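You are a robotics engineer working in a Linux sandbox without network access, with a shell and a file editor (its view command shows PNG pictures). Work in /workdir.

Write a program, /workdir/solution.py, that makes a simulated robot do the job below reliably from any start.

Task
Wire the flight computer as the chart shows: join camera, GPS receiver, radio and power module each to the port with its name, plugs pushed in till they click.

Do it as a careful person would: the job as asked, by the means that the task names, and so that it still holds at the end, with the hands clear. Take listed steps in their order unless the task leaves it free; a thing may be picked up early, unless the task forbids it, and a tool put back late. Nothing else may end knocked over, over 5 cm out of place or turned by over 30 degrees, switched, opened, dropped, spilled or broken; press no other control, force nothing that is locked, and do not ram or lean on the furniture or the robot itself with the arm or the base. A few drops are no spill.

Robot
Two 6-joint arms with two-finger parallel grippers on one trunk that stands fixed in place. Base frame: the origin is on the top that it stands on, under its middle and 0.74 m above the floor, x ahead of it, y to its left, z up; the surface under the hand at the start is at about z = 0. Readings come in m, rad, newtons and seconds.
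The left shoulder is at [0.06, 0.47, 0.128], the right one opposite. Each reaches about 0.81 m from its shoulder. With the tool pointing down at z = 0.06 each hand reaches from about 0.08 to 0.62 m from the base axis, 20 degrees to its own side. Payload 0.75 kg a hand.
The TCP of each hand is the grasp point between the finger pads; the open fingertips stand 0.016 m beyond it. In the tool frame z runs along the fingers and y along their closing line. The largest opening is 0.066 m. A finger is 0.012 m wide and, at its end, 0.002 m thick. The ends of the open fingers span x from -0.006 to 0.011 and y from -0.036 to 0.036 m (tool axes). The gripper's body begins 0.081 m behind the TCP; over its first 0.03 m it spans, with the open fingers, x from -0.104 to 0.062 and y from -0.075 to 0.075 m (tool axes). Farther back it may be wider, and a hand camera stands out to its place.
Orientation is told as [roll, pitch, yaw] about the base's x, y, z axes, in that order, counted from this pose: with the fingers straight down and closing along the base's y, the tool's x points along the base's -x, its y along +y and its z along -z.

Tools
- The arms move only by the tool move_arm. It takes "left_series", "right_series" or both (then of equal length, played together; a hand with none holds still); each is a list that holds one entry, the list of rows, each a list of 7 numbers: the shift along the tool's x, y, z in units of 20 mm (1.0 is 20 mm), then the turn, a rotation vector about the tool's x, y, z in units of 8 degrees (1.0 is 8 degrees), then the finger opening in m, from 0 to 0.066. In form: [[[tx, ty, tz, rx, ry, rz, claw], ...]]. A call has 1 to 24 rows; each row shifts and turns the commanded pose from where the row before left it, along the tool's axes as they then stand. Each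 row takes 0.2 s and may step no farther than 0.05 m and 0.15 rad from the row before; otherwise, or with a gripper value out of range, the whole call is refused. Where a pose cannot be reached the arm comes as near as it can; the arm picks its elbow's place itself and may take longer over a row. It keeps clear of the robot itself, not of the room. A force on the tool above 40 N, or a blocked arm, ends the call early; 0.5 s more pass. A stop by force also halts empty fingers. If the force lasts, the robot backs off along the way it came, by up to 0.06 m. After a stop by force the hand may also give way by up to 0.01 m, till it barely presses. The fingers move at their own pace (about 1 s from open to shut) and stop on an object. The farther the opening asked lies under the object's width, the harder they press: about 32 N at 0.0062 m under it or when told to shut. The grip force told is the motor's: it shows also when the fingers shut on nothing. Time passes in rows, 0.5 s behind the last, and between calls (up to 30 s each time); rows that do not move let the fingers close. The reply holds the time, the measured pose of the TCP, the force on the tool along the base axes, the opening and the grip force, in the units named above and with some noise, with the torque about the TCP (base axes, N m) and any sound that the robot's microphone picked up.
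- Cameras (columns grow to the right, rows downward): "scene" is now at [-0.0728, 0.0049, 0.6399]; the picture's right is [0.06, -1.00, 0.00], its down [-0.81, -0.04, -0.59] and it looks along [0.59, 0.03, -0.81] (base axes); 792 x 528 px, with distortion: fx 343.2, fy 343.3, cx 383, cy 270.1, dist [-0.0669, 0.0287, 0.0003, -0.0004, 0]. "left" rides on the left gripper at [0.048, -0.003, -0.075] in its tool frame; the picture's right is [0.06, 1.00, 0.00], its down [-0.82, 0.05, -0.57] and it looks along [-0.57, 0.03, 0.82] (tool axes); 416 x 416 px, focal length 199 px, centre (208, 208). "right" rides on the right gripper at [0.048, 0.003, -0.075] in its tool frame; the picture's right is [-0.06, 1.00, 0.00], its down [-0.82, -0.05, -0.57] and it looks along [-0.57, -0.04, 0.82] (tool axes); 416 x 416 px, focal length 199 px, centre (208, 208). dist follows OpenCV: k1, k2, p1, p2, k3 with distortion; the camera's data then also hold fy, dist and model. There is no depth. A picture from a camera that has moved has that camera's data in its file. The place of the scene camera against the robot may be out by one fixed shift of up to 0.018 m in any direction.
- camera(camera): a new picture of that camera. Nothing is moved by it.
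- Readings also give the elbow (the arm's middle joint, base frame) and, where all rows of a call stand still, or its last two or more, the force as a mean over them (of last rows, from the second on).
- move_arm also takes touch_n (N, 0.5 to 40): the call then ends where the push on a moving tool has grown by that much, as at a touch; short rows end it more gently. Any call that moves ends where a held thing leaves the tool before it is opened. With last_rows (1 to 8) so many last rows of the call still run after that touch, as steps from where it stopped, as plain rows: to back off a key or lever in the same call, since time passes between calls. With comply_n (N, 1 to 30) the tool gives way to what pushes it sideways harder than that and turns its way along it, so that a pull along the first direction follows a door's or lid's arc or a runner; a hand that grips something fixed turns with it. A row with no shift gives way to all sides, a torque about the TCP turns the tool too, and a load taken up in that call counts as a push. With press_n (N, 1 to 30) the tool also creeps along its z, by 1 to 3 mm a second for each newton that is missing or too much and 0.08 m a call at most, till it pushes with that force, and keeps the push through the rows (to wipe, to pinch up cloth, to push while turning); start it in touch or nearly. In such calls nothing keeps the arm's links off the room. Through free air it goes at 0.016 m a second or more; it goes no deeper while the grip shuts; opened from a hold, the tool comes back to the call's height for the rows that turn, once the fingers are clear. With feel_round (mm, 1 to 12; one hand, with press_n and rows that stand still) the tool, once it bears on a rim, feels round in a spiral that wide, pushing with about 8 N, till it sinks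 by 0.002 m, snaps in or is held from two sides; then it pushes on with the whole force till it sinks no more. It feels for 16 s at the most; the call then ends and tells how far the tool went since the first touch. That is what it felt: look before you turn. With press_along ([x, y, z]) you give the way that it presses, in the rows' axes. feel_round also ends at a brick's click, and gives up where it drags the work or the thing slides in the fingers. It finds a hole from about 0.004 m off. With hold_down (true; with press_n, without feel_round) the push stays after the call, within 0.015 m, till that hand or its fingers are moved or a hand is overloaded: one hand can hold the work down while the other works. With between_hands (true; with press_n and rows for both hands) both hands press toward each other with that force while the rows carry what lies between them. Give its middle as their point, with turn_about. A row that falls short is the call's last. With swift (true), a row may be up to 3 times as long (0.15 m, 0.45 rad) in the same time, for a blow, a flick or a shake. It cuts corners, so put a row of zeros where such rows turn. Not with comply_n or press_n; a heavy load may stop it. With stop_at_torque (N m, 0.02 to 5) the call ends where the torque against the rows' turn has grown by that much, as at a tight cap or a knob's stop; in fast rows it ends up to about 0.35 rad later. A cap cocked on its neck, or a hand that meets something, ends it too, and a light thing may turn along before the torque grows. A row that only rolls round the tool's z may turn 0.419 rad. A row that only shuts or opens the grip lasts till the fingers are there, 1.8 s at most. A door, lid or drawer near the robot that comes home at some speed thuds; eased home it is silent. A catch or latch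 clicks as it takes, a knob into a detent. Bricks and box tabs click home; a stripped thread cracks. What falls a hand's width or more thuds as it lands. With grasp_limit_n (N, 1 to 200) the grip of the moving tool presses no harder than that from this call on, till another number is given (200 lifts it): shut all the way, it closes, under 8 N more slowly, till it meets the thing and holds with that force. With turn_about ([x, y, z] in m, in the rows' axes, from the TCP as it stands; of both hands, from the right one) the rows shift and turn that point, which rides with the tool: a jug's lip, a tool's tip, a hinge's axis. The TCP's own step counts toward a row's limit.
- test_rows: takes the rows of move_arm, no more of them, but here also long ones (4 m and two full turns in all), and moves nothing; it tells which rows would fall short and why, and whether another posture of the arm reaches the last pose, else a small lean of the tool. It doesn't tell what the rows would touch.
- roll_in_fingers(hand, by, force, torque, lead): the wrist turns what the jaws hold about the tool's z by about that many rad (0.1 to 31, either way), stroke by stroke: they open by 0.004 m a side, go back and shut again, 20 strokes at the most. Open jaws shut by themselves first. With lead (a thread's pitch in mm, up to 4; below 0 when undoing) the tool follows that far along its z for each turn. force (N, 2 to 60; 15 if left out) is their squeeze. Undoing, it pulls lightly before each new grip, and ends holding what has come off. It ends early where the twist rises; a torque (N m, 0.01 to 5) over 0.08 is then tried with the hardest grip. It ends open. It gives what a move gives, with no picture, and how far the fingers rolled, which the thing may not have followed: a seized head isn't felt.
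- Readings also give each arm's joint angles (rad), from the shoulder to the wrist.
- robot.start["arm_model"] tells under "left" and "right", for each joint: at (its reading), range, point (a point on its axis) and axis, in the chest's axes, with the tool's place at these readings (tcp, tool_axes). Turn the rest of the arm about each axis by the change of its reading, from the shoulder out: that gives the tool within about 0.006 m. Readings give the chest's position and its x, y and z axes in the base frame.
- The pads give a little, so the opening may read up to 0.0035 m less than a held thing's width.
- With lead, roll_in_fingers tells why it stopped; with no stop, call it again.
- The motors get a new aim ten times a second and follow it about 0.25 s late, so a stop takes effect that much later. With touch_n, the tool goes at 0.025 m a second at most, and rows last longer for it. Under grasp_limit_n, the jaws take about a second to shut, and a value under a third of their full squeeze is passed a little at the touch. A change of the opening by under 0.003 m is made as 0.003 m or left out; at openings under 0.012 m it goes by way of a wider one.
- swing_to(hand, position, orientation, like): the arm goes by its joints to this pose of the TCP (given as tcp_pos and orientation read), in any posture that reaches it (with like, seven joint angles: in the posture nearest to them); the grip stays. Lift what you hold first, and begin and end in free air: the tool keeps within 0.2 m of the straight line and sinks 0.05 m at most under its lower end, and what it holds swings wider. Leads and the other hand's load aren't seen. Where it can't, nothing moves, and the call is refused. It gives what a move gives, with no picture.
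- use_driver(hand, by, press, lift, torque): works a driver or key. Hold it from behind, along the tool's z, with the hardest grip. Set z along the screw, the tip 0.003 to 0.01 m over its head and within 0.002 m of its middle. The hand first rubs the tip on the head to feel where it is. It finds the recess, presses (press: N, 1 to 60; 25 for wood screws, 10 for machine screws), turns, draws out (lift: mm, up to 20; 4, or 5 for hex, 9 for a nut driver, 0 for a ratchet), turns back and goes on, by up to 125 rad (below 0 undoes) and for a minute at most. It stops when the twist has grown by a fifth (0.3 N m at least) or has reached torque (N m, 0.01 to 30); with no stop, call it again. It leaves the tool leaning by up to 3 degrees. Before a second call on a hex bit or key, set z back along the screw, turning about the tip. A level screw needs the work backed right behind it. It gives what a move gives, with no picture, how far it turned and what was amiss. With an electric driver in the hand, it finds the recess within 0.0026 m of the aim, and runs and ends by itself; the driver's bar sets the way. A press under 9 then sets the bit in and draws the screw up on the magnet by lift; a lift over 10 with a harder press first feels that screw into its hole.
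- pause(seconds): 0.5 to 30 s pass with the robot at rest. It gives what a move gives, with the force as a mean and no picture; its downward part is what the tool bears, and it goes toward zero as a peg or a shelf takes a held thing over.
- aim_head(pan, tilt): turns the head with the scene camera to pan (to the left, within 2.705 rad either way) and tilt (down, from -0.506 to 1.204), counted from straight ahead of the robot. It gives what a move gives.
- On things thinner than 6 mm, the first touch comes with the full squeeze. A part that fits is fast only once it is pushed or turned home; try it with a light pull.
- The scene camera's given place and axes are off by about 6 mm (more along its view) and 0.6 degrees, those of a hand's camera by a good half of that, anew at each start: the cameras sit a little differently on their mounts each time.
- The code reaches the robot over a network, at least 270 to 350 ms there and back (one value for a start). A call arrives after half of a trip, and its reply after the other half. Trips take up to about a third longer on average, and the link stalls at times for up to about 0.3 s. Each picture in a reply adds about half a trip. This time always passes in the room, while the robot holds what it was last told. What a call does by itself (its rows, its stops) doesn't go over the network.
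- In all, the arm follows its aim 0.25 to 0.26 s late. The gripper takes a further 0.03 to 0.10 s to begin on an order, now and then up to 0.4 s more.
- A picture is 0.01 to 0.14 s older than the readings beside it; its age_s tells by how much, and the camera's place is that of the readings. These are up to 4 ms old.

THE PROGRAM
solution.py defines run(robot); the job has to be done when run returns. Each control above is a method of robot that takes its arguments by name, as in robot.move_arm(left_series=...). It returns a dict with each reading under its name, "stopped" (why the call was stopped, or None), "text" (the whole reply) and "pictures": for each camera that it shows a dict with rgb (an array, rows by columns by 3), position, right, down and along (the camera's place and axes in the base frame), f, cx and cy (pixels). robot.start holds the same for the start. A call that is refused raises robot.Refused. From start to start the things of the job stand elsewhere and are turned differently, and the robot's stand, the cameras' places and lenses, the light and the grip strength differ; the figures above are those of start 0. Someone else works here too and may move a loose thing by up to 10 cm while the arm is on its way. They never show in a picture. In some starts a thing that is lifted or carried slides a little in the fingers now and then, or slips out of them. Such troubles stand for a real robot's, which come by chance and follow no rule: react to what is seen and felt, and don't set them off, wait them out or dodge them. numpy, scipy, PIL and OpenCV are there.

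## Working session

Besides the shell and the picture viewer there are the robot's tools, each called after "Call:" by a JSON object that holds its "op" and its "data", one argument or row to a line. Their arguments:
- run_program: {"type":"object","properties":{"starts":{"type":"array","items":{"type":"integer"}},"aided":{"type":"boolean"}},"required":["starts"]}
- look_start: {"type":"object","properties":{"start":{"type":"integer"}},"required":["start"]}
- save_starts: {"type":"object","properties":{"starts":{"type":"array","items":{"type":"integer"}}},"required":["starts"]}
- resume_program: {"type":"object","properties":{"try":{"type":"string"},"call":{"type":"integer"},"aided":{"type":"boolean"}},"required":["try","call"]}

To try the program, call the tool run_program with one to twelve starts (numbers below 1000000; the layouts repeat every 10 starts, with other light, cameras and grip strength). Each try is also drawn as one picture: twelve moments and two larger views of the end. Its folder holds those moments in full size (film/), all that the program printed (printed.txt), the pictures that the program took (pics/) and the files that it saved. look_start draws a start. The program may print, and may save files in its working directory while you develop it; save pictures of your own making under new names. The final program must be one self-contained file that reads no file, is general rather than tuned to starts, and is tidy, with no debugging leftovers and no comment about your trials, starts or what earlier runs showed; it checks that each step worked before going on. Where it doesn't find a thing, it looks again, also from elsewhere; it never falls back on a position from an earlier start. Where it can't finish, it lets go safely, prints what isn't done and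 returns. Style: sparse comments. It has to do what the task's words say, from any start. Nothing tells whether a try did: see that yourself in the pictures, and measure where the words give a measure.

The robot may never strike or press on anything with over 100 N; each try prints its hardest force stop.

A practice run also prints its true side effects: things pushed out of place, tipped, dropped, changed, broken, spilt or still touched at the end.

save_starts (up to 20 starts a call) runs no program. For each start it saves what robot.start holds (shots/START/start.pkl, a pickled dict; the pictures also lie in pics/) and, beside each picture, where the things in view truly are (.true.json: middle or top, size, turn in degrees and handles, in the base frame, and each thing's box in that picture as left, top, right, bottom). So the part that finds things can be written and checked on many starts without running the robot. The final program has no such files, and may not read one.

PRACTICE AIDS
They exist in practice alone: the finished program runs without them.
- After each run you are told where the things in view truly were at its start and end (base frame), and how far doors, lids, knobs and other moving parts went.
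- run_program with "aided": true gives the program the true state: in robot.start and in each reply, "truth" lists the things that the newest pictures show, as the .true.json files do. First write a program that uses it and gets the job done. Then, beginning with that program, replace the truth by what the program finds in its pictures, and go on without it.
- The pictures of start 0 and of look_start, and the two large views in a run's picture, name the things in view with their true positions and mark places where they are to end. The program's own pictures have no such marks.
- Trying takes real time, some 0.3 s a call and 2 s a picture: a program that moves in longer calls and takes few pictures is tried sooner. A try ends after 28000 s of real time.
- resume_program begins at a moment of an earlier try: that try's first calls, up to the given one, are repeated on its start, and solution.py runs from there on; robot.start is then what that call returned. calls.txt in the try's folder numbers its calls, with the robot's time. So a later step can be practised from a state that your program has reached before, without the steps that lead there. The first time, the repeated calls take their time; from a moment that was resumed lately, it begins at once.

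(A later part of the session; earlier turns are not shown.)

```bash
cd /workdir && cat src/a_vision.py
```

```text
"""Wires the flight computer: four leads, eight plugs, guided by the head and hand cameras."""
from collections import namedtuple
from functools import cache
from itertools import product

import cv2
import numpy as np
from scipy import ndimage
from scipy.optimize import least_squares
from scipy.spatial.transform import Rotation

Port = namedtuple('Port', 'device name colour offset light')
Plug = namedtuple('Plug', 'colour place yaw score')

# The chart. An offset runs along the screwed-down row, leftward from the computer's middle.
LINKS = [
    (Port('camera', 'CAMERA', 'black', .285, True), Port('computer', 'CAMERA', 'black', .0225, False)),
    (Port('GPS receiver', 'GPS', 'white', .175, False), Port('computer', 'GPS', 'white', .0675, False)),
    (Port('radio', 'RADIO', 'white', -.175, True), Port('computer', 'RADIO', 'white', -.0675, False)),
    (Port('power module', 'POWER', 'red', -.285, True), Port('computer', 'POWER', 'red', -.0225, False)),
]
PORT_HEIGHT = .030
# Label width, height over the socket, side shift and stretch; half width and half height of the socket.
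FACES = {
    'CAMERA': (.03825, .0207, -.0002, 1.003, .0074, .0026),
    'GPS': (.0275, .0206, -.0002, 1.004, .0064, .0026),
    'POWER': (.0379, .0208, -.0001, 1.033, .0030, .0030),
    'RADIO': (.0382, .0210, -.0001, 1.056, .0064, .0026),
}
# Half width and half height of the body and of the nose, and the nose's length.
PLUGS = {
    'black': (.0105, .006, .007, .0023, .009),
    'white': (.009, .0055, .006, .0023, .009),
    'red': (.006, .006, .00275, .00275, .010),
}
BODY, RELIEF, CORD = .032, .010, .385
PLAIN = .7  # the score from which a plug counts as plainly seen
# Corners of a finger's outline in tool axes, y counted outward from its pad.
FINGER = np.array([[-.01965, .00547, -.04], [.00025, -.0001, .0143], [.0103, .00015, .01525], [.01873, .0219, -.03]])
X, Y, Z = np.eye(3)


class Trouble(Exception):
    """A step did not work out."""


def attempt(action, *args):
    try:
        action(*args)
    except (Trouble, np.linalg.LinAlgError) as trouble:
        print(trouble)
        return False
    return True


def turn(vector):
    return Rotation.from_rotvec(vector).as_matrix()


def turn_between(a, b):
    return Rotation.from_matrix(b @ a.T).as_rotvec()


def wrap(angle):
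    return (angle + np.pi) % (2 * np.pi) - np.pi


def heading(yaw):
    return np.array([np.cos(yaw), np.sin(yaw), 0.])


def tail_of(plug):
    return plug.place - heading(plug.yaw) * (BODY / 2 + RELIEF)


def ramp(value, low, high):
    return np.clip((value - low) / (high - low), 0, 1)


def read(image, px):
    return ndimage.map_coordinates(image, [px[..., 1], px[..., 0]], order=1, mode='nearest')


class Picture:
    def __init__(self, data):
        self.rgb = np.float32(data['rgb'])
        self.place = np.array(data['position'], float)
        self.axes = Rotation.from_matrix(np.array([data['right'], data['down'], data['along']])).as_matrix()
        self.focal = np.array([data['f'], data.get('fy', data['f'])])
        self.centre = np.array([data['cx'], data['cy']])
        self.dist = data.get('dist')
        self.hidden = np.zeros(self.rgb.shape[:2], bool)

    def project(self, points):
        c = (points - self.place) @ self.axes.T
        q = c[..., :2] / np.maximum(c[..., 2:], 1e-3)
        if self.dist is not None:
            k1, k2, p1, p2, k3 = self.dist[:5]
            r = (q * q).sum(-1, keepdims=True)
            q = q * (1 + r * (k1 + r * (k2 + r * k3)) + 2 * (q @ [p2, p1])[..., None]) + r * [p2, p1]
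        return q * self.focal + self.centre

    def rays(self, px):
        return np.c_[(px - self.centre) / self.focal, np.ones(len(px))] @ self.axes

    def drop(self, point, z):
        """Where the line of sight through a point meets the level z."""
        return self.place + (point - self.place) * (z - self.place[2]) / (point[2] - self.place[2])

    def cover(self, polygons, margin):
        mask = np.zeros(self.rgb.shape[:2], np.uint8)
        for polygon in polygons:
            cv2.fillPoly(mask, [np.int32(np.round(np.clip(polygon, -4000, 4000)))], 1)
        return cv2.dilate(mask, np.ones((2 * margin + 1,) * 2)) > 0


class Plan:
    """A picture laid flat on a level, with maps of how white, black or red it is against the mat."""

    def __init__(self, pic, low, high, z, cell):
        self.low, self.cell, self.z = np.array(low[:2], float), cell, z
        self.x, self.y = np.meshgrid(np.arange(low[0], high[0], cell), np.arange(low[1], high[1], cell))
        self.points = np.dstack([self.x, self.y, np.full_like(self.x, z)])
        px = np.float32(pic.project(self.points))
        self.rgb = cv2.remap(pic.rgb, px, None, cv2.INTER_LINEAR) + 1
        self.seen = cv2.remap(np.uint8(~pic.hidden), px, None, cv2.INTER_NEAREST) > 0
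        red, green, blue = np.moveaxis(self.rgb, 2, 0)
        self.mat = self.seen & (green > 1.25 * red) & (blue > 1.15 * red) & (blue < 1.35 * green) & (green > 35)
        usual = np.median(self.rgb[self.mat], 0) if self.mat.any() else np.ones(3)
        self.mat &= green > .45 * usual[1]
        weight = np.float32(self.mat & (green > .7 * usual[1]))[..., None]
        size = (int(.09 / cell) | 1,) * 2
        ground = (cv2.blur(self.rgb * weight, size) + .01 * usual) / (cv2.blur(weight, size)[..., None] + .01)
        red, green, _ = np.moveaxis(self.rgb / ground, 2, 0)
        warmth = red / green
        maps = {
            'white': ramp(red, 1.15, 1.6) * ramp(green, .8, 1.0) * ramp(warmth, 2.6, 2.1),
            'black': ramp(green, .85, .55) * ramp(warmth, 3.2, 2.3) * (.4 + .6 * ramp(warmth, 1.05, 1.3)),
            'red': ramp(warmth, 1.7, 3.2) * ramp(green, .95, .7),
        }
        self.maps = {colour: np.float32(m * self.seen) for colour, m in maps.items()}
        disc = cv2.getStructuringElement(cv2.MORPH_ELLIPSE, (int(.011 / cell) | 1,) * 2)
        self.cords = {colour: cv2.morphologyEx(m, cv2.MORPH_TOPHAT, disc) for colour, m in self.maps.items()}

    def at(self, image, points):
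        return read(image, (np.asarray(points)[..., :2] - self.low) / self.cell)

    def bulk(self):
        """All that is not mat and too big to be a lead."""
        wide = ndimage.distance_transform_edt(~self.mat) * self.cell > .026
        return ndimage.distance_transform_edt(~wide) * self.cell < .038

    def crowding(self, plug):
        """The share of the fingers' places beside a plug that something lies on."""
        sides = np.outer((1, -1), PLUGS[plug.colour][0] + np.array([.006, .008, .01])).ravel()
        spots = np.array(list(product(np.linspace(-.008, .012, 6), sides, [0])))
        return self.at(np.max(list(self.maps.values()), 0), plug.place + spots @ turn(Z * plug.yaw).T).mean()

    def tail_cord(self, plug):
        """How plainly a cord leaves a plug's tail."""
        run = np.arange(1, 24) * .002
        yaws = plug.yaw + np.pi + np.array([lean + bend * run for lean in (-.2, 0, .2) for bend in range(-30, 31, 5)])
        lines = tail_of(plug)[:2] + np.cumsum(np.dstack([np.cos(yaws), np.sin(yaws)]), 1) * .002
        return ramp(self.at(self.cords[plug.colour], lines), .05, .35).mean(1).max()

    def plugs(self, colour, allowed, least, slant=(0, 0)):
        """Plugs of one colour, best first. The slant is how far the view smears a plug's top sideways."""
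        half, shade = PLUGS[colour][0], self.maps[colour]
        crossing = np.max([self.maps[other] for other in ('white', 'red') if other != colour], 0)
        gaps = cv2.morphologyEx(shade, cv2.MORPH_CLOSE, np.ones((int(.011 / self.cell) | 1,) * 2))
        body = np.maximum(shade, np.minimum(gaps, 2 * cv2.dilate(crossing, np.ones((3, 3)))))
        solid = cv2.blur(body, (int(.008 / self.cell) | 1,) * 2) * allowed
        solid[::2, ::2] = solid[1::2, 1::2] = 0
        cells = np.argwhere(solid > max(.5, np.sort(solid, None)[-3000]))
        if not len(cells):
            return []
        n = int(.04 / self.cell)
        shade, body, mat = (np.pad(image, n) for image in (shade, body, self.mat | ~self.seen))
        x, y = np.meshgrid(*[np.arange(-n, n + 1) * self.cell] * 2)

        def mean(image, zone):
            spots = np.argwhere(zone)
            spots = spots[::len(spots) // 40 + 1]
            return image[cells[:, :1] + spots[:, 0], cells[:, 1:] + spots[:, 1]].mean(1)

        yaws, scores = np.arange(60) * np.pi / 30, []
        for yaw in yaws:
            c, s = np.cos(yaw), np.sin(yaw)
            u, v = x * c + y * s, y * c - x * s
            du, dv = slant[0] * c + slant[1] * s, slant[1] * c - slant[0] * s
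            out = np.min([np.maximum(abs(u - k * du) - BODY / 2, abs(v - k * dv) - half) for k in (-1, 0, 1)], 0)
            quarters = [mean(body, (out < -.0005) & (a * u > 0) & (b * v > .001)) for a in (-1, 1) for b in (-1, 1)]
            rim = mean(shade, (out > .0015) & (out < .006) & ((abs(v) > .007) | (u > 0) & (colour != 'white')))
            tail = mean(shade, (u < -.02) & (u > -.04) & (abs(v) < .0025))
            around = mean(mat, (out > .008) & (out < .02))
            fill = (np.min(quarters, 0) + np.mean(quarters, 0)) / 2
            scores.append(fill - .8 * rim + .15 * tail - 2 * np.maximum(.35 - around, 0))
        best, yaws = np.max(scores, 0), wrap(yaws[np.argmax(scores, 0)])
        places = np.c_[self.low + cells[:, ::-1] * self.cell, np.full(len(cells), self.z)]
        found = []
        while best.max() > least and len(found) < 6:
            i = best.argmax()
            ways = [Plug(colour, places[i], wrap(yaws[i] + flip), best[i]) for flip in (0, np.pi)]
            found.append(max(ways, key=lambda plug: self.tail_cord(plug) + .15 * np.cos(plug.yaw)))
            u, v, _ = ((places - places[i]) @ turn(Z * yaws[i])).T
            best[(abs(u) < .032) & (abs(v) < half + .006)] = 0
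        return found


class Row:
    """The screwed-down devices, placed by the middle of the foot of the computer's front."""

    def __init__(self, place, yaw):
        self.place, self.yaw, self.axes = place, yaw, turn(Z * yaw)

    def beyond(self, points):
        return (points - self.place) @ self.axes[:, 0]

    def site(self, port):
        return self.place + self.axes @ (0, port.offset, PORT_HEIGHT)

    def seated(self, port):
        return Plug(port.colour, self.site(port) - self.axes[:, 0] * BODY / 2, self.yaw, 1)


def find_row(pic):
    plan = Plan(pic, (.15, -.45), (.65, .45), 0, .0015)
    red, green, blue = np.moveaxis(plan.rgb, 2, 0)
    orange = (green < .8 * red) & (green > .42 * red) & (blue < .75 * green) & (red > 70)
    orange = cv2.morphologyEx(np.uint8(orange), cv2.MORPH_OPEN, np.ones((3, 3)))
    labels, count = ndimage.label(cv2.morphologyEx(orange, cv2.MORPH_CLOSE, np.ones((7, 7))))
    for label in np.argsort(-np.bincount(labels.ravel())[1:])[:min(count, 4)] + 1:
        blob = labels == label
        rows = np.flatnonzero(blob.any(1))
        front, side = plan.x[0, blob[rows].argmax(1)], plan.y[rows, 0]
        near = abs(front - np.median(front)) < .015
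        for limit in (.006, .003, .003):
            if near.sum() < 40:
                break
            slope, foot = np.polyfit(side[near], front[near], 1)
            near = abs(front - foot - slope * side) < limit
        else:
            strip = plan.y[blob & (plan.x - foot - slope * plan.y < .012)]
            if abs(np.ptp(strip) - .2) < .025:
                middle = (strip.min() + strip.max()) / 2
                return Row(np.array([foot + slope * middle, middle, 0]), -np.arctan(slope))
    return None


def trace_cord(plan, ridge, start, ends):
    """For each end (place, yaw of the plug), how badly a cord of the right length leads there from the start."""
    step = .006
    bends = np.array([0, .1, -.1, .25, -.25, .5, -.5])
    place, yaw, cost = start[0][None, :2], np.array([start[1] + np.pi]), np.zeros(1)
    best = np.full(len(ends), 50.)
    for k in range(1, int((CORD + .05) / step)):
        yaw = (yaw[:, None] + bends).ravel()
        cost = (cost[:, None] + 2 * bends ** 2).ravel()
        way = np.c_[np.cos(yaw), np.sin(yaw)] * step
        place = np.repeat(place, len(bends), 0) + way
        cost += 1 - (plan.at(ridge, place) + plan.at(ridge, place - way / 2)) / 2
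        order = np.argsort(cost)
        bins = np.round(place[order] / .002) @ [1e6, 1e3] + np.round(wrap(yaw[order]) / .15)
        keep = order[np.sort(np.unique(bins, return_index=True)[1])[:2500]]
        place, yaw, cost = place[keep], yaw[keep], cost[keep]
        left = CORD - k * step
        for i, (end, end_yaw) in enumerate(ends):
            miss = (np.linalg.norm(place - end[:2], axis=1) / .006) ** 2 + 4 * wrap(yaw - end_yaw) ** 2
            best[i] = min(best[i], (cost + miss).min() + max(abs(left) - .015, 0) * 200)
    return best


def arc(x, y, rx, ry, first, last):
    t = np.radians(np.linspace(first, last, 16))
    return list(zip(x + rx * np.cos(t), y + ry * np.sin(t)))


def bowl(x, radius, low):
    return [(284, 1295)] + arc(x, (1295 + low) / 2, radius, (1295 - low) / 2, 90, -90) + [(284, low)]


# Bold sans capitals as advance and strokes, 1409 units high.
STEM = [(284, -200), (284, 1600)]
FONT = {
    'A': (1479, [[(130, -200), (739, 1440), (1346, -200)], [(430, 470), (1050, 470)]]),
    'C': (1479, [arc(790, 705, 558, 608, 36, 326)]),
    'D': (1479, [STEM, bowl(680, 565, 114)]),
    'E': (1366, [STEM, [(284, 114), (1170, 114)], [(284, 713), (1070, 713)], [(284, 1295), (1130, 1295)]]),
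    'G': (1593, [arc(805, 705, 572, 608, 36, 315) + [(1335, 280), (1335, 630), (950, 630)]]),
    'I': (569, [STEM]),
    'M': (1706, [[(268, -200), (268, 1440), (370, 1440), (853, 60), (1336, 1440), (1438, 1440), (1438, -200)]]),
    'O': (1593, [arc(795, 705, 562, 608, 0, 360)]),
    'P': (1366, [STEM, bowl(780, 368, 610)]),
    'R': (1479, [STEM, bowl(830, 365, 650), [(900, 600), (1390, -200)]]),
    'S': (1366, [arc(690, 1025, 425, 290, 15, 250) + arc(680, 400, 460, 305, 72, -168)]),
    'W': (1933, [[(100, 1600), (540, 40), (966, 1370), (1392, 40), (1833, 1600)]]),
}


class Face:
    """A drawing of a port with its name, to be matched to pictures. A port's x axis points into the socket."""
    CELL = .0002
    LOW, HIGH = np.array([-.026, -.008]), np.array([.026, .030])

    def __init__(self, port):
        width, lift, side, stretch, half_width, half_height = FACES[port.name]
        total = sum(FONT[c][0] for c in port.name) / 10
        text, x = np.zeros((142, int(total)), np.uint8), 0
        for advance, strokes in map(FONT.get, port.name):
            for stroke in strokes:
                line = np.int32([((x + a) * 1.6, (1414 - b) * 1.6) for a, b in stroke])
                cv2.polylines(text, [line], False, 255, 26, cv2.LINE_AA, 4)
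            x += advance
        u, v = np.meshgrid(*[np.arange(a, b + 1e-6, self.CELL) for a, b in zip(self.LOW, self.HIGH)])
        where = np.dstack([((u - side) / width + .5) * total, 70.9 - (v - lift) * total / width / stretch])
        text = cv2.remap(cv2.GaussianBlur(text, (0, 0), 2), np.float32(where), None, cv2.INTER_LINEAR) / 255
        box = np.maximum(abs(u) - half_width, abs(v) - half_height)
        out = np.hypot(u, v) - half_width if port.colour == 'red' else box
        hole, plate = (ramp(out - rim, self.CELL / 2, -self.CELL / 2) for rim in (0, .001))
        self.layers = np.float32([text, hole, plate - hole])
        self.shades = (1, -.25, .5) if port.light else (-1, -.9, .1)
        self.near = np.float32(cv2.dilate(np.float32(self.layers.sum(0) > .3), np.ones((21, 21))))

    @staticmethod
    def points(place, axes, u, v):
        return place - np.multiply.outer(u, axes[:, 1]) + np.multiply.outer(v, axes[:, 2])

    def cells(self, pic, rays, place, axes):
        eye, way = (pic.place - place) @ axes, rays @ axes
        hit = eye - way * (eye[0] / way[:, :1])
        return (hit[:, 1:] * (-1, 1) - self.LOW) / self.CELL

    def search(self, pic, place, axes, reach, hidden):
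        """The best match within reach of a place: its correlation, place and axes."""
        grey, free = pic.rgb @ np.float32([.3, .55, .15]), np.float32(~hidden)
        drawing = cv2.GaussianBlur(np.tensordot(np.float32(self.shades), self.layers, 1), (0, 0), 3)[::3, ::3]
        window, cell = self.near[::3, ::3].copy(), 3 * self.CELL
        n = int(reach / cell)
        u, v = np.meshgrid(*[a + cell * np.arange(-n, size + n) for a, size in zip(self.LOW, drawing.shape[::-1])])
        sight = (place - pic.place) / np.linalg.norm(place - pic.place)
        best = (-1, place, axes)
        for depth, spin in product(np.linspace(-reach, reach, 2 * int(reach / .008) + 3), (-.05, 0, .05)):
            middle, spun = place + depth * sight, turn(sight * spin) @ axes
            px = np.float32(pic.project(self.points(middle, spun, u, v)))
            mask = cv2.remap(free, px, None, cv2.INTER_NEAREST)
            image = cv2.remap(grey, px, None, cv2.INTER_LINEAR)
            image = (image - image.mean()) * mask
            count, si, sd, sii, sdd, sid = (cv2.matchTemplate(a, b * window, cv2.TM_CCORR) for a, b in (
                (mask, 1), (image, 1), (mask, drawing), (image * image, 1), (mask, drawing ** 2), (image, drawing)))
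            count = np.maximum(count, 1)
            spread = np.maximum(sii - si * si / count, 4 * count) * np.maximum(sdd - sd * sd / count, .01)
            match = (sid - si * sd / count) / np.sqrt(spread) * np.minimum(count / window.sum() / .45, 1)
            i, j = np.unravel_index(match.argmax(), match.shape)
            if match[i, j] > best[0]:
                best = (match[i, j], self.points(middle, spun, (j - n) * cell, (i - n) * cell), spun)
        return best

    def fit(self, pic, place, axes, prior, hidden):
        """Refines a pose against a prior (place, axes, their spreads): the share explained, place and axes."""
        grey = pic.rgb @ np.float32([.3, .55, .15])
        stiff = np.repeat(1 / np.square(prior[2:]), 3)
        for blur in (1.6, 1.1, .9):
            corners = np.array(list(product(*zip(self.LOW, self.HIGH)))).T
            box = np.clip(pic.project(self.points(place, axes, *corners)), 0, len(grey) - 1).astype(int)
            px = np.mgrid[box[:, 0].min():box[:, 0].max() + 1, box[:, 1].min():box[:, 1].max() + 1].reshape(2, -1).T
            px = px[(read(self.near, self.cells(pic, pic.rays(px), place, axes)) > .5) & ~hidden[px[:, 1], px[:, 0]]]
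            if len(px) < 150:
                return 0, place, axes
            rays, seen = pic.rays(px), cv2.GaussianBlur(grey, (0, 0), np.sqrt(blur ** 2 - .55))[px[:, 1], px[:, 0]]
            steps = pic.project(self.points(place, axes, *np.array([[0, 1, 1], [60, 60, 61]]) * self.CELL))
            across, upward = blur / np.linalg.norm(np.diff(steps, axis=0), axis=1)
            soft = np.array([cv2.GaussianBlur(layer, (0, 0), across, sigmaY=upward) for layer in self.layers])
            weight = np.ones(len(px))
            for _ in range(4):
                cells = self.cells(pic, rays, place, axes)
                u, v = (cells * self.CELL + self.LOW).T * 50
                basis = np.array([read(layer, cells) for layer in soft] + [v > .55, v <= .55, u, u * u, v]).T
                shade = np.linalg.solve(basis.T * weight @ basis + 1e-3 * np.eye(8), basis.T * weight @ seen)
                rest = seen - basis @ shade
                noise = max(1.5 * np.median(abs(rest)), .06 * abs(shade[0]), 1.5)
                weight = 1 / (1 + (rest / (2.5 * noise)) ** 2)
                slope = np.array([read(g, cells) for g in np.gradient(np.tensordot(shade[:3], soft, 1))[::-1]]).T
                moves = [self.cells(pic, rays, place + e[:3], turn(e[3:]) @ axes) - cells for e in np.eye(6) * 1e-5]
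                jacobian = np.c_[(np.array(moves) * slope).sum(2).T / 1e-5, basis]
                weighted = jacobian.T * weight / (3 * noise) ** 2
                back = np.r_[stiff * np.r_[prior[0] - place, turn_between(axes, prior[1])], np.zeros(8)]
                normal = weighted @ jacobian + np.diag(np.r_[stiff, [1e-6] * 8])
                change = np.linalg.solve(normal, weighted @ rest + back)
                place, axes = place + change[:3], turn(change[3:6]) @ axes
        plain = seen - basis[:, 3:] @ np.linalg.lstsq(basis[:, 3:], seen, rcond=None)[0]
        return 1 - (weight @ rest ** 2) / (weight @ plain ** 2 + 1e-9), place, axes


def tone(pic, colour):
    """A grey picture in which things of this colour are brighter than the mat."""
    mix = {'black': (.2, -.8, -.2), 'white': (.7, .2, .1), 'red': (.6, -.45, -.15), 'finger': (-.35, -.35, -.3)}
    return cv2.GaussianBlur(pic.rgb @ np.float32(mix[colour]), (0, 0), .7)


def fit_outline(pic, grey, outline, place, axes, prior, reaches):
    """Moves a body till its outline lies on edges of the picture: the share that does, place and axes.

    The prior holds a place, axes and the spreads of shifts and turns along those axes."""
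    frame = np.kron(np.eye(2), prior[1])
    stiff = frame / np.square(np.r_[prior[2], prior[3]]) @ frame.T
    for reach in reaches:
        points, normals = outline(place, axes)
        if len(points) < 12:
            return 0, place, axes
        px = pic.project(place + points @ axes.T)
        along = np.arange(-reach - 1, reach + 1.01, .25)
        profile = read(grey, px[:, None] + along[:, None] * normals[:, None])
        fall, along = profile[:, :-4] - profile[:, 4:], along[2:-2]
        i, j = np.arange(len(px)), (fall * (1 - .3 * (along / reach) ** 2))[:, 2:-2].argmax(1) + 2
        before, peak, after = fall[i, j - 2], fall[i, j], fall[i, j + 2]
        off = along[j] + .25 * np.clip((before - after) / np.minimum(before - 2 * peak + after, -1e-3), -2, 2)
        sure = ramp(peak, 1.5, np.clip(.6 * np.median(peak), 4, 12))
        moves = [pic.project(place + e[:3] + points @ (turn(e[3:]) @ axes).T) - px for e in np.eye(6) * 1e-5]
        jacobian = (np.array(moves) * normals).sum(2).T / 1e-5
        back, change = np.r_[prior[0] - place, turn_between(axes, prior[1])], np.zeros(6)
        for _ in range(5):
            weighted = jacobian.T * sure / (1 + ((off - jacobian @ change) / (reach / 3)) ** 2)
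            change = np.linalg.solve(weighted @ jacobian + stiff, weighted @ off + stiff @ back)
        place, axes = place + change[:3], turn(change[3:]) @ axes
    return np.mean(sure * (abs(off - jacobian @ change) < 1)), place, axes


def finger_corners(width):
    return [(FINGER + Y * width / 2) * (1, side, 1) for side in (1, -1)]


def finger_outline(pic, width):
    def outline(place, axes):
        points, normals = [], []
        for corners in finger_corners(width):
            px = pic.project(place + corners @ axes.T)
            for i, share in enumerate((np.linspace(.1, .97, 30), np.linspace(.2, .8, 10), np.linspace(.05, .7, 24))):
                normal = (px[i + 1] - px[i])[::-1] * (1, -1)
                normal *= np.sign(normal @ (px[i] - px.mean(0))) / np.linalg.norm(normal)
                points += list(corners[i] + np.outer(share, corners[i + 1] - corners[i]))
                normals += [normal] * len(share)
        return np.array(points), np.array(normals)
    return outline


def finger_shapes(pic, width):
    """Polygons of all that the fingers and their carriers may hide."""
    shapes = []
    for corners in finger_corners(width):
        a, b, c, d = pic.project(pic.tool[0] + corners @ pic.tool[1].T)
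        shapes.append(np.array([b + 3 * (a - b), b, c, c + 4 * (d - c), c + 4 * (d - c) + 3 * (a - b)]))
    return shapes


def plug_parts(colour):
    """Surface points of body, relief, nose and cord. The origin is the middle of the body's front."""
    half_width, half_height, nose_width, nose_height, nose = PLUGS[colour]
    k = np.arange(300) + .5
    ball = np.c_[np.sqrt(1 - (1 - k / 150) ** 2)[:, None] * np.c_[np.cos(2.4 * k), np.sin(2.4 * k)], 1 - k / 150]
    ring = np.array([(0, np.cos(a), np.sin(a)) for a in np.arange(24) * np.pi / 12])
    edge = .002
    body = np.sign(ball) * (BODY / 2 - edge, half_width - edge, half_height - edge) + edge * ball - X * BODY / 2
    section = ring if colour == 'red' else np.array(list(product([0], (-1, 1), (-1, 1))))
    section = section * (0, nose_width, nose_height)
    return [body, np.r_[ring * .0042 - X * BODY, ring * .003 - X * (BODY + RELIEF)], np.r_[section, section + X * nose],
            np.r_[ring * .0023 - X * (BODY + RELIEF), ring * .0035 - X * (BODY + RELIEF + .008)]]


def plug_shapes(pic, colour, place, axes):
    return [cv2.convexHull(np.float32(pic.project(place + part @ axes.T)))[:, 0] for part in plug_parts(colour)]


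def plug_outline(pic, colour):
    parts = plug_parts(colour)

    def outline(place, axes):
        shapes = plug_shapes(pic, colour, place, axes)
        nose_behind = (pic.place - place) @ axes[:, 0] < 0 and colour != 'white'
        points, normals = [], []
        for part, others in ((parts[0], [1, 3] + [2] * (not nose_behind)), (parts[1], [0, 3])):
            px = np.float32(pic.project(place + part @ axes.T))
            a = cv2.convexHull(px, returnPoints=False)[:, 0]
            b = np.roll(a, -1)
            length = np.linalg.norm(px[b] - px[a], axis=1)
            run = np.r_[0, np.cumsum(length)]
            for s in np.arange(0, min(run[-1], 900), 1.5):
                i = np.searchsorted(run, s, 'right') - 1
                share = (s - run[i]) / length[i]
                x, y = map(float, px[a[i]] + share * (px[b[i]] - px[a[i]]))
                if (3 < min(x, y) and max(x, y) < len(pic.hidden) - 4 and not pic.hidden[round(y), round(x)]
                        and all(cv2.pointPolygonTest(shapes[o], (x, y), True) < -1.5 for o in others)):
                    points.append(part[a[i]] + share * (part[b[i]] - part[a[i]]))
                    normals.append((px[b[i]] - px[a[i]])[::-1] * (1, -1) / length[i])
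        return np.array(points), np.array(normals)
    return outline
```

```bash
cd /workdir && cat src/b_arm.py; cat build.sh final.sh odd.sh
```

```text
OPEN = .066
TILT = .35
GRIP_SETBACK = .0145
TRAVEL = .085
CARRY = .075


def hand_axes(yaw, tilt):
    """Tool axes with the fingers pointing down and leaning toward the heading."""
    return turn(Z * yaw) @ turn(-Y * tilt) @ np.diag([-1., 1, -1])


def hand_yaw(axes):
    return np.arctan2(-axes[0, 1], axes[1, 1])


def finger_depth(axes):
    return -(FINGER @ axes.T)[:, 2].min()


def level(point, z):
    return np.array([point[0], point[1], z])


class Arm:
    """Motion of one arm. `aim` is the pose last commanded, `place` and `axes` the one read."""
    JOINTS = [0, 1, 3, 4, 5, 6]
    STIFFNESS = np.array([70, 190, 260, 58, 96, 9.5])
    STICTION = np.array([2.5, 12, 3.5, 2, 2, 1]) / 1000

    def __init__(self, robot, side):
        self.robot, self.side = robot, side
        model, chest = robot.start['arm_model'][side], np.array(robot.start['chest position'])
        self.rest, self.limits, self.pivots, self.hinges = (
            np.array(model[key], float)[self.JOINTS] for key in ('at', 'range', 'point', 'axis'))
        self.pivots += chest
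        self.hinges /= np.linalg.norm(self.hinges, axis=1)[:, None]
        self.rest_pose = model['tcp'] + chest, Rotation.from_matrix(np.transpose(model['tool_axes'])).as_matrix()
        self.sense = np.sign(self.hinges[0, 2])
        self.take(robot.start)
        self.aim, self.opening, self.lead, self.heard = (self.place, self.axes), OPEN, np.zeros(6), ''

    def take(self, reply):
        self.place = np.array(reply[self.side + '_tcp_pos'])
        self.axes = Rotation.from_euler('xyz', reply[self.side + '_orientation']).as_matrix() @ hand_axes(0, 0)
        self.joints = np.array(reply[self.side + '_joint angles'])[self.JOINTS]
        self.width, self.force = reply[self.side + '_width'], np.array(reply[self.side + '_wrist_force'])

    def forward(self, joints, point=np.zeros(3)):
        """Tool place and axes, and the Jacobian of a point given in tool axes."""
        spin, shift, pivots, hinges = np.eye(3), np.zeros(3), [], []
        for hinge, pivot, angle in zip(self.hinges, self.pivots, joints - self.rest):
            pivots.append(spin @ pivot + shift)
            hinges.append(spin @ hinge)
            spin = spin @ turn(hinge * angle)
            shift = pivots[-1] - spin @ pivot
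        place, axes = spin @ self.rest_pose[0] + shift, spin @ self.rest_pose[1]
        return place, axes, np.c_[np.cross(hinges, place + axes @ point - np.array(pivots)), hinges].T

    def inverse(self, place, axes, joints=None):
        if joints is None:
            wrist = place - .2 * axes[:, 2] - self.pivots[1]
            swing = np.arctan2(wrist[1], wrist[0])
            joints = np.array([self.sense * swing, .3, 1.3, 0, 1.5, self.sense * wrap(swing - hand_yaw(axes))])
        for _ in range(40):
            at, at_axes, jacobian = self.forward(joints)
            miss = np.r_[place - at, turn_between(at_axes, axes)]
            if abs(miss).max() < 1e-6:
                return np.r_[joints[:5], wrap(joints[5])]
            change = np.linalg.solve(jacobian.T @ jacobian + 1e-7 * np.eye(6), jacobian.T @ miss)
            joints = joints + change * min(1, .4 / abs(change).max())
        return None

    def room(self, place, axes):
        """How far the tightest joint is from its end at a pose; negative if it is out of reach."""
        joints = self.inverse(place, axes)
        if joints is None:
            return -1
        return min((joints - self.limits[:, 0]).min(), (self.limits[:, 1] - joints).min(), (joints[2] - .3) / 2)

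    def play(self, poses, **options):
        """Runs through poses, one row each. Returns why it was stopped, if it was."""
        for first in range(0, len(poses), 24):
            rows, (place, axes) = [], self.aim
            for to, to_axes in poses[first:first + 24]:
                row = np.r_[(to - place) @ axes / .02, turn_between(axes, to_axes) @ axes / np.radians(8), self.opening]
                rows.append(row.tolist())
                place, axes = to, to_axes
            try:
                reply = self.robot.move_arm(**{self.side + '_series': [rows]}, **options)
            except self.robot.Refused as refusal:
                raise Trouble(f'a move was refused: {refusal}') from None
            self.take(reply)
            self.heard += ' '.join(line for line in reply['text'].splitlines() if line.startswith('heard'))
            self.aim = (self.place, self.axes) if reply['stopped'] else (place, axes)
            if reply['stopped']:
                return reply['stopped']
        return None

    def aimed_joints(self):
        joints = self.inverse(*self.aim, self.joints)
        if joints is None:
            raise Trouble(f'the {self.side} arm is out of its reach')
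        return joints

    def go(self, place, axes, step=.035, **options):
        """A straight move that turns the way the wrist allows."""
        if np.linalg.norm(self.aim[0] - self.place) > .03 and np.linalg.norm(self.force) < 8:
            self.aim = self.place, self.axes
        start, start_axes = self.aim
        spin, goal = wrap(hand_yaw(axes) - hand_yaw(start_axes)), self.inverse(place, axes)
        if goal is not None:
            change = goal - self.joints
            spin += 2 * np.pi * np.round((self.sense * (change[0] - change[5]) - spin) / (2 * np.pi))
        lean = turn_between(start_axes, turn(-Z * spin) @ axes)
        count = int(max(np.linalg.norm(place - start) / step, (abs(spin) + np.linalg.norm(lean)) / .14)) + 1
        stopped = self.play([(start + (place - start) * t, turn(Z * spin * t) @ turn(lean * t) @ start_axes)
                             for t in np.arange(1, count + 1) / count], **options)
        if stopped:
            raise Trouble(f'the {self.side} arm was stopped: {stopped}')
        if np.linalg.norm(self.place - place) > .04:
            raise Trouble(f'the {self.side} arm fell short')
        self.lead = np.clip((self.aimed_joints() - self.joints) / self.STICTION, -1, 1)

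    def go_joints(self, joints):
        start = self.aimed_joints()
        count = int(abs(joints - start).sum() / .07) + 1
        poses = [self.forward(start + (joints - start) * k / count)[:2] for k in range(1, count + 1)]
        return self.play(poses)

    def grip(self, opening):
        self.opening = opening
        self.play([self.aim])

    def nudge(self, point, goal, axes, weights, gain=.7):
        """One step of a point of the tool toward a goal. Each joint's aim is led by its stiction;
        the shoulder, which sticks the most, is left alone while the others can do its part."""
        miss = np.r_[goal - self.place - self.axes @ point, turn_between(self.axes, axes)]
        weights = np.r_[weights, .04, .04, .04]
        jacobian = self.forward(self.joints, point)[2]
        used = np.arange(6) != (1 if abs(np.linalg.lstsq(jacobian, miss, rcond=None)[0][1]) < .014 else -1)
        jacobian = jacobian * weights[:, None] * used
        change = np.linalg.solve(jacobian.T @ jacobian + 1e-4 * np.eye(6), jacobian.T @ (miss * weights))
        lead = np.where(abs(change) * np.linalg.norm(jacobian, axis=0) > .00012, np.sign(change), self.lead) * used
        stopped = self.go_joints(self.aimed_joints() + gain * change + (lead - self.lead) * self.STICTION)
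        self.lead = lead
        if stopped:
            raise Trouble(f'the {self.side} arm was stopped: {stopped}')

    def settle(self, point, goal, axes, tolerance, weights=(1, 1, 1), steps=10):
        for _ in range(steps):
            miss = np.linalg.norm((goal - self.place - self.axes @ point) * weights)
            if miss < tolerance and np.linalg.norm(turn_between(self.axes, axes)) < .02 + 10 * tolerance:
                return True
            self.nudge(point, goal, axes, weights)
        return False

    def feel(self, point, start, way, axes):
        """Creeps along a line till the hand no longer follows. Returns the joints' aim that just touches."""
        force, depths, aims = self.force @ way, [], []
        for _ in range(14):
            depths.append(max([(self.place + self.axes @ point - start) @ way, *depths]))
            aims.append(self.aimed_joints())
            gained = depths[-1] - np.array(depths[::-1] + [-1] * 3)
            note('feel', depths[-1] * 1000, force - self.force @ way)
            if gained[3] < .0008 or gained[1] < .0005 and force - self.force @ way > 9:
                return aims[-np.argmax(gained > .0008)]
            self.nudge(point, start + way * (depths[-1] + .0016), axes, .5 + .5 * abs(way), 1)
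        raise Trouble(f'the {self.side} hand felt nothing where it should')


class Hand(Arm):
    """An arm with its camera. Ports and plugs are kept as this arm's own readings place them."""

    def __init__(self, robot, side):
        super().__init__(robot, side)
        pic = Picture(robot.start['pictures'][side])
        self.told_mount = self.mount = (pic.place - self.place) @ self.axes, pic.axes @ self.axes
        self.outward = 1 if side == 'left' else -1
        self.sites, self.facings, self.table = {}, {}, 0.
        self.row = self.colour = self.held = self.trim = None

    def look(self):
        pic = Picture(self.robot.camera(camera=self.side)['pictures'][self.side])
        axes = pic.axes.T @ self.told_mount[1]
        pic.tool = pic.place - axes @ self.told_mount[0], axes
        pic.place, pic.axes = pic.tool[0] + axes @ self.mount[0], self.mount[1] @ axes.T
        pic.hidden = pic.cover(finger_shapes(pic, self.width), 2)
        return pic

    def calibrate(self):
        """Finds from the fingers' outline how the camera really sits."""
        best = 0, self.mount
        for side, z in (.30, .13), (.36, .15), (.24, .15):
            self.go(np.array([.22, self.outward * side, z]), hand_axes(0, -.3))
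            pic = self.look()
            share, place, axes = fit_outline(pic, tone(pic, 'finger'), finger_outline(pic, self.width), *pic.tool,
                                             (*pic.tool, [.005] * 3, [.005] * 3), (26, 18, 12, 7, 4, 2, 2))
            note('mount', self.side, share, (place - pic.tool[0]) @ axes * 1000)
            if share > best[0]:
                best = share, ((pic.place - place) @ axes, pic.axes @ axes)
            if share > .8:
                break
        self.mount = best[1]

    def park(self):
        def move():
            if self.place[2] < TRAVEL - .02:
                self.go(level(self.aim[0], TRAVEL + .005), self.aim[1], .02)
            self.go(np.array([.22, self.outward * .42, .2]), hand_axes(0, 0), .045)

        if not any(attempt(move) for _ in range(3)):
            raise Trouble(f'the {self.side} arm cannot be drawn back')

    def locate(self, port):
        """Finds a port by its name."""
        face, place, axes = Face(port), self.row.site(port), self.row.axes
        self.opening = OPEN
        for back, side, reach in (.075, 0, .035), (.11, .02, .05), (.09, -.02, .05):
            self.go(level(place + axes @ (-back, side, 0), TRAVEL), axes @ hand_axes(0, TILT))
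            pic = self.look()
            match, *found = face.search(pic, place, axes, reach, pic.hidden)
            share, *found = face.fit(pic, *found, (place, axes, .02, .05), pic.hidden)
            note('locate', self.side, port[:2], match, share, (found[0] - place) * 1000, np.degrees(turn_between(axes, found[1])))
            if match > .6 and share > .6:
                self.sites[port], self.table = tuple(found), found[0][2] - PORT_HEIGHT
                self.facings[port] = found[1]
                return
        raise Trouble(f'the {port.name} port of the {port.device} was not found')

    def spot(self, plug, reach):
        """Looks for a plug on the mat near where it is expected."""
        pic = self.look()
        half_height = PLUGS[plug.colour][1]
        place = level(plug.place, self.table + half_height)
        plan = Plan(pic, place - .085, place + .085, place[2], .001)
        slant = pic.drop(place, self.table) - place
        near = (np.hypot(plan.x - place[0], plan.y - place[1]) < reach) & (self.row.beyond(plan.points) < -.01)
        found = [p for p in plan.plugs(plug.colour, near, .4, slant) if abs(wrap(2 * (p.yaw - plug.yaw))) < 1]
        if not found:
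            raise Trouble(f'the {plug.colour} plug is not where it was')
        best = max(found, key=lambda p: p.score - 10 * np.linalg.norm(p.place - place))
        axes = turn(Z * (plug.yaw + wrap(2 * (best.yaw - plug.yaw)) / 2))
        front = best.place + axes[:, 0] * BODY / 2
        share, *fitted = fit_outline(pic, tone(pic, plug.colour), plug_outline(pic, plug.colour), front, axes,
                                     (front, axes, [.003] * 3, [.03, .03, .06]), (5, 3, 2, 2))
        note('spot', best.score, (best.place - place) * 1000, np.degrees(wrap(best.yaw - plug.yaw)), share, (fitted[0] - front) * 1000, np.degrees(turn_between(axes, fitted[1])))
        if share > .5:
            front, axes = fitted
        middle = front - axes[:, 0] * BODY / 2
        self.table = middle[2] - half_height
        return Plug(plug.colour, middle, np.arctan2(axes[1, 0], axes[0, 0]), best.score)

    def holds(self):
        return self.colour is not None and self.width > .007

    def clicked(self):
        return self.heard.rfind('snap') > self.heard.rfind('pop')

    def pick(self, plug, spin, tilt):
        """Takes a plug by its sides, the hand turned by spin against the plug."""
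        def grasp(height):
            axes = hand_axes(plug.yaw + spin, tilt)
            place = plug.place + heading(plug.yaw) * (BODY / 2 - GRIP_SETBACK)
            return level(place, self.table + finger_depth(axes) + height), axes

        self.opening = 2 * PLUGS[plug.colour][0] + .018
        self.go(*grasp(.065))
        plug = self.spot(plug, .03)
        self.go(*grasp(.02), .015)
        self.settle(np.zeros(3), *grasp(.022), .002, (1, 1, .3), 4)
        plug = self.spot(plug, .012)
        place, axes = grasp(.005)
        self.opening -= .006
        self.go(self.aim[0] + place - self.place, self.aim[1], .008)
        self.settle(np.zeros(3), place, axes, .0012, (1, 1, .2), 4)
        touching = self.feel(np.zeros(3), place, -Z, axes)
        note('touch', (self.place - grasp(0)[0]) * 1000, LAST())
        self.table += self.place[2] - grasp(0)[0][2]
        self.go_joints(touching)
        self.settle(np.zeros(3), *grasp(.0018), .001, (.5, .7, 1), 8)
        height = self.place[2] - grasp(0)[0][2]
        note('lifted', (self.place - grasp(0)[0]) * 1000, LAST())
        self.colour = plug.colour
        self.grip(0)
        front = plug.place + heading(plug.yaw) * BODY / 2
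        ahead = (front - self.place) @ heading(hand_yaw(self.axes))
        offset = heading(hand_yaw(self.axes)) * ahead + Z * (PLUGS[plug.colour][1] - finger_depth(self.axes) - height)
        self.held = offset @ self.axes * (1, 0, 1), hand_axes(0, tilt).T @ turn(Z * spin)
        self.trim = np.zeros(3)
        note('grip', self.width, self.held[0] * 1000)
        if not -.0035 < self.width - 2 * PLUGS[plug.colour][0] < .001:
            raise Trouble(f'the {plug.colour} plug was not gripped by its sides')

    def carry(self, place, axes, step=.025):
        self.go(place, axes, step)
        if not self.holds():
            raise Trouble(f'the {self.colour} plug slipped out')

    def let_go(self):
        if self.colour:
            self.grip(2 * PLUGS[self.colour][0] + .014)
        self.colour = self.held = None

    def leave(self):
        self.let_go()
        self.go(level(self.aim[0] - self.row.axes[:, 0] * .015, TRAVEL + .01), self.aim[1], .015)

    def bring(self, place, yaw, height):
        """Draws the held plug back from the row and takes it over a place, level."""
        if self.place[2] > self.table + .03:
            self.carry(self.aim[0] - self.row.axes[:, 0] * .025, self.aim[1], .008)
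        self.carry(level(self.aim[0], self.table + height), self.aim[1], .02)
        axes = turn(Z * yaw) @ self.held[1].T
        self.carry(level(place - axes @ self.held_middle(), self.table + height), axes)

    def lower(self):
        axes = self.aim[1]
        low = self.table + max(PLUGS[self.colour][1] - axes[2] @ self.held_middle(), finger_depth(axes))
        self.carry(level(self.aim[0], low + .02), axes, .015)
        self.settle(np.zeros(3), level(self.place, low + .006), axes, .002, (.3, .3, 1), 4)
        self.go_joints(self.feel(np.zeros(3), level(self.place, low), -Z, axes))

    def held_middle(self):
        return self.held[0] - self.held[1][:, 0] * BODY / 2

    def held_pose(self, pic):
        return pic.tool[0] + pic.tool[1] @ self.held[0], pic.tool[1] @ self.held[1]

    def measure_held(self, pic, thorough):
        """Finds how the plug sits between the fingers."""
        square = turn(-Y * np.arctan2(self.held[1][2, 0], self.held[1][0, 0]))
        if self.held[1][1, 1] < 0:
            square = square @ turn(X * np.pi)
        place, axes = pic.tool[0] + pic.tool[1] @ (self.held[0] * (1, 0, 1)), pic.tool[1] @ square
        grey, outline = tone(pic, self.colour), plug_outline(pic, self.colour)

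        def fit(ahead, up, pitch):
            start = place + axes @ (ahead, 0, up), axes @ turn(Y * pitch)
            prior = (place, axes) if abs(ahead) < .004 and not pitch else start
            spreads = [.003, .0004, .002], [.01, .06, .01]
            return fit_outline(pic, grey, outline, *start, (*prior, *spreads), (5, 3, 2, 1.5))

        fits = []
        for starts in ([(0, 0, 0)], product((0, -.003, .003), (-.002, .002), [0]),
                       product((0, -.004, .004, -.008, .008), (0, -.003, .003), (0, -.2, .2))):
            fits += [fit(*start) for start in starts]
            share, found, found_axes = max(fits, key=lambda found: found[0])
            if share > .75 and (len(fits) > 1 or not thorough):
                break
        note('held', share, len(fits), (found - place) @ axes * 1000, np.degrees(turn_between(axes, found_axes) @ axes))
        if share < .5:
            raise Trouble(f'the {self.colour} plug cannot be made out in the fingers')
        self.held = (found - pic.tool[0]) @ pic.tool[1], pic.tool[1].T @ found_axes

    def tip(self):
        return self.held[0] + self.held[1][:, 0] * PLUGS[self.colour][4] + self.trim

    def facing(self, port, gap, up=0):
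        """The nose's place and the tool's axes at a gap before a port."""
        place, axes = self.sites[port]
        return place + axes @ (-gap, 0, up), axes @ self.held[1].T

    def offset(self, port):
        """The nose's place in the port's axes."""
        place, axes = self.sites[port]
        return (self.place + self.axes @ self.tip() - place) @ axes

    def watch(self, port, afresh=False):
        """Updates the held plug and the port from a picture. Returns how far that shifts the nose across."""
        pic, face, (place, axes), before = self.look(), Face(port), self.sites[port], self.offset(port)
        self.measure_held(pic, afresh)
        hidden = pic.hidden | pic.cover(plug_shapes(pic, self.colour, *self.held_pose(pic)), 3)
        fits = [] if afresh else [face.fit(pic, place, axes, (place, self.facings[port], .002, .008), hidden)]
        if afresh or fits[0][0] < .78:
            start = face.search(pic, place, axes, .012, hidden)[1]
            prior = place, self.facings[port], .012 if afresh else .004, .008
            fits.append(face.fit(pic, start, axes, prior, hidden))
        share, *found = max(fits, key=lambda fit: fit[0])
        note('sight', share, (found[0] - place) * 1000, np.degrees(turn_between(axes, found[1])), len(fits), fits[0][0])
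        if share < .55:
            raise Trouble(f'the {port.name} port of the {port.device} cannot be seen')
        self.sites[port] = tuple(found)
        note('at', self.offset(port) * 1000)
        return np.linalg.norm((self.offset(port) - before)[1:])

    def approach(self, port, gap, up=0):
        goal, axes = self.facing(port, gap, up)
        self.carry(self.aim[0] + goal - axes @ self.tip() - self.place, axes @ self.axes.T @ self.aim[1], .008)

    def hover(self, port, gap, up, tolerance):
        self.settle(self.tip(), *self.facing(port, gap, up), tolerance, (.5, 1, 1), 6)

    def align(self, port, gap, up, tolerance):
        """Hovers and looks till the picture bears out the readings."""
        for _ in range(3):
            self.hover(port, gap, up, tolerance)
            if self.watch(port) < tolerance + .001:
                return

    def line_up(self, port):
        """Sights the port, then touches the face under it: that tells how deep the camera misjudges the gap."""
        for gap in .045, .035, .06:
            goal, axes = self.facing(port, gap, .004)
            self.carry(goal - axes @ self.tip(), axes, .012)
            if attempt(self.watch, port, True):
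                break
        else:
            raise Trouble(f'the {self.colour} plug could not be lined up')
        front = ((FINGER @ self.held[1])[:2, 0] - self.held[0] @ self.held[1][:, 0]).max()
        note('front', front * 1000, np.degrees(np.arcsin(self.held[1][2, 0])))
        if front > -.002 or not .08 < self.held[1][2, 0] < .62:
            raise Trouble(f'the {self.colour} plug has slid too far in the fingers')
        self.approach(port, .016, -.004)
        self.align(port, .011, -.006, .0015)
        self.hover(port, .006, -.006, .001)
        goal, axes = self.facing(port, .006, -.006)
        way = self.sites[port][1][:, 0]
        touching = self.feel(self.tip(), goal, way, axes)
        self.watch(port)
        ray = self.tip() - self.mount[0]
        self.trim = self.trim - ray * self.offset(port)[0] / (self.axes @ ray @ way)
        note('trim', self.trim * 1000, LAST())
        self.go_joints(touching)
        self.approach(port, .004, -.004)

    def bear(self, port, base, force, sway, rock, turns):
        """Pushes along a port's axis, circling and rocking a little, by leading each soft joint as far as needed."""
        axes, jacobian = self.sites[port][1], self.forward(self.joints, self.tip())[2]
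        poses = []
        for c, s in [heading(k * np.pi / 4)[:2] for k in range(8 * turns)] + [(0, 0)]:
            lead = axes @ (force, sway * c, sway * s) @ jacobian[:3] / self.STIFFNESS
            rocking = np.linalg.solve(jacobian, np.r_[0, 0, 0, axes @ (0, .3 * rock * c, rock * s)])
            poses.append(self.forward(base + lead + rocking)[:2])
        return self.play(poses)

    def push(self, port):
        """Sets the nose into the socket's mouth and pushes it home. Returns the force that it came to."""
        self.align(port, .004, 0, .001)
        self.hover(port, .002, 0, .0006)
        self.nudge(self.tip(), *self.facing(port, -.0005), (1, 1, 1), 1)
        base, force = self.aimed_joints(), 5
        glide = np.linalg.inv(self.forward(self.joints, self.tip())[2])[:, :3] @ self.sites[port][1]
        stopped = self.bear(port, base, force, 4, 0, 2)
        self.watch(port)
        mouth = at = self.offset(port)
        note('push', force, at * 1000, LAST())
        while not (stopped or self.clicked()) and force < 29 and np.linalg.norm(self.force) < 31:
            if not (.0006 if force < 11 else .002) < at[0] < .012 or abs(at[2] - mouth[2]) > .0045:
                break
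            # A plug can swivel between the pads, so the hand is led against any rise or fall.
            force += 3
            stopped = self.bear(port, base + glide @ (at - Z * 2.5 * (at[2] - mouth[2])), force, 1.5, .022, 1)
            at = self.offset(port)
            note('push', force, at * 1000, LAST())
        if not stopped:
            self.go_joints(base + glide @ at)
        return force

    def insert(self, port):
        back = max(self.row.beyond(self.place) + .06, 0)
        self.carry(level(self.aim[0] - self.row.axes[:, 0] * back, CARRY), self.aim[1], .02)
        goal, tool = self.facing(port, .045)
        self.carry(level(goal - tool @ self.tip(), CARRY), tool)
        for count in range(6):
            if count % 2 == 0:
                self.line_up(port)
            force = self.push(port)
            if self.clicked():
                return
            if force > 11:
                break
            self.approach(port, .008)
        raise Trouble(f'the {self.colour} plug did not click into the {port.name} port of the {port.device}')
cd /workdir; cat src/a_vision.py src/b_arm.py src/c_job.py $1 src/z_dev.py > solution.py; python3 -m py_compile solution.py
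cd /workdir; cat src/a_vision.py src/b_arm.py src/c_job.py | grep -v '^ *note(' > solution.py; python3 -m py_compile solution.py
python3 dev/sum.py $1 | grep -v -E '^[0-9]+ [a-z]{3}\([^ ]* [lr]( t[-.0-9]+)? c[.0-9]+ tr[-.0-9]+( P5)? P[0-9]+ SNAP@[0-9]+ P[0-9]+$' | grep -v ' END ' | cut -c1-230
```

```bash
cd /workdir && cp -r src dev/src_025 && sed -i 's/except (Trouble, np.linalg.LinAlgError) as trouble:/except (Trouble, ValueError, cv2.error) as trouble:/' src/a_vision.py && sh build.sh && grep -n "except" solution.py
```

```text
50:    except (Trouble, ValueError, cv2.error) as trouble:
588:            except self.robot.Refused as refusal:
1367:    except Exception:
```

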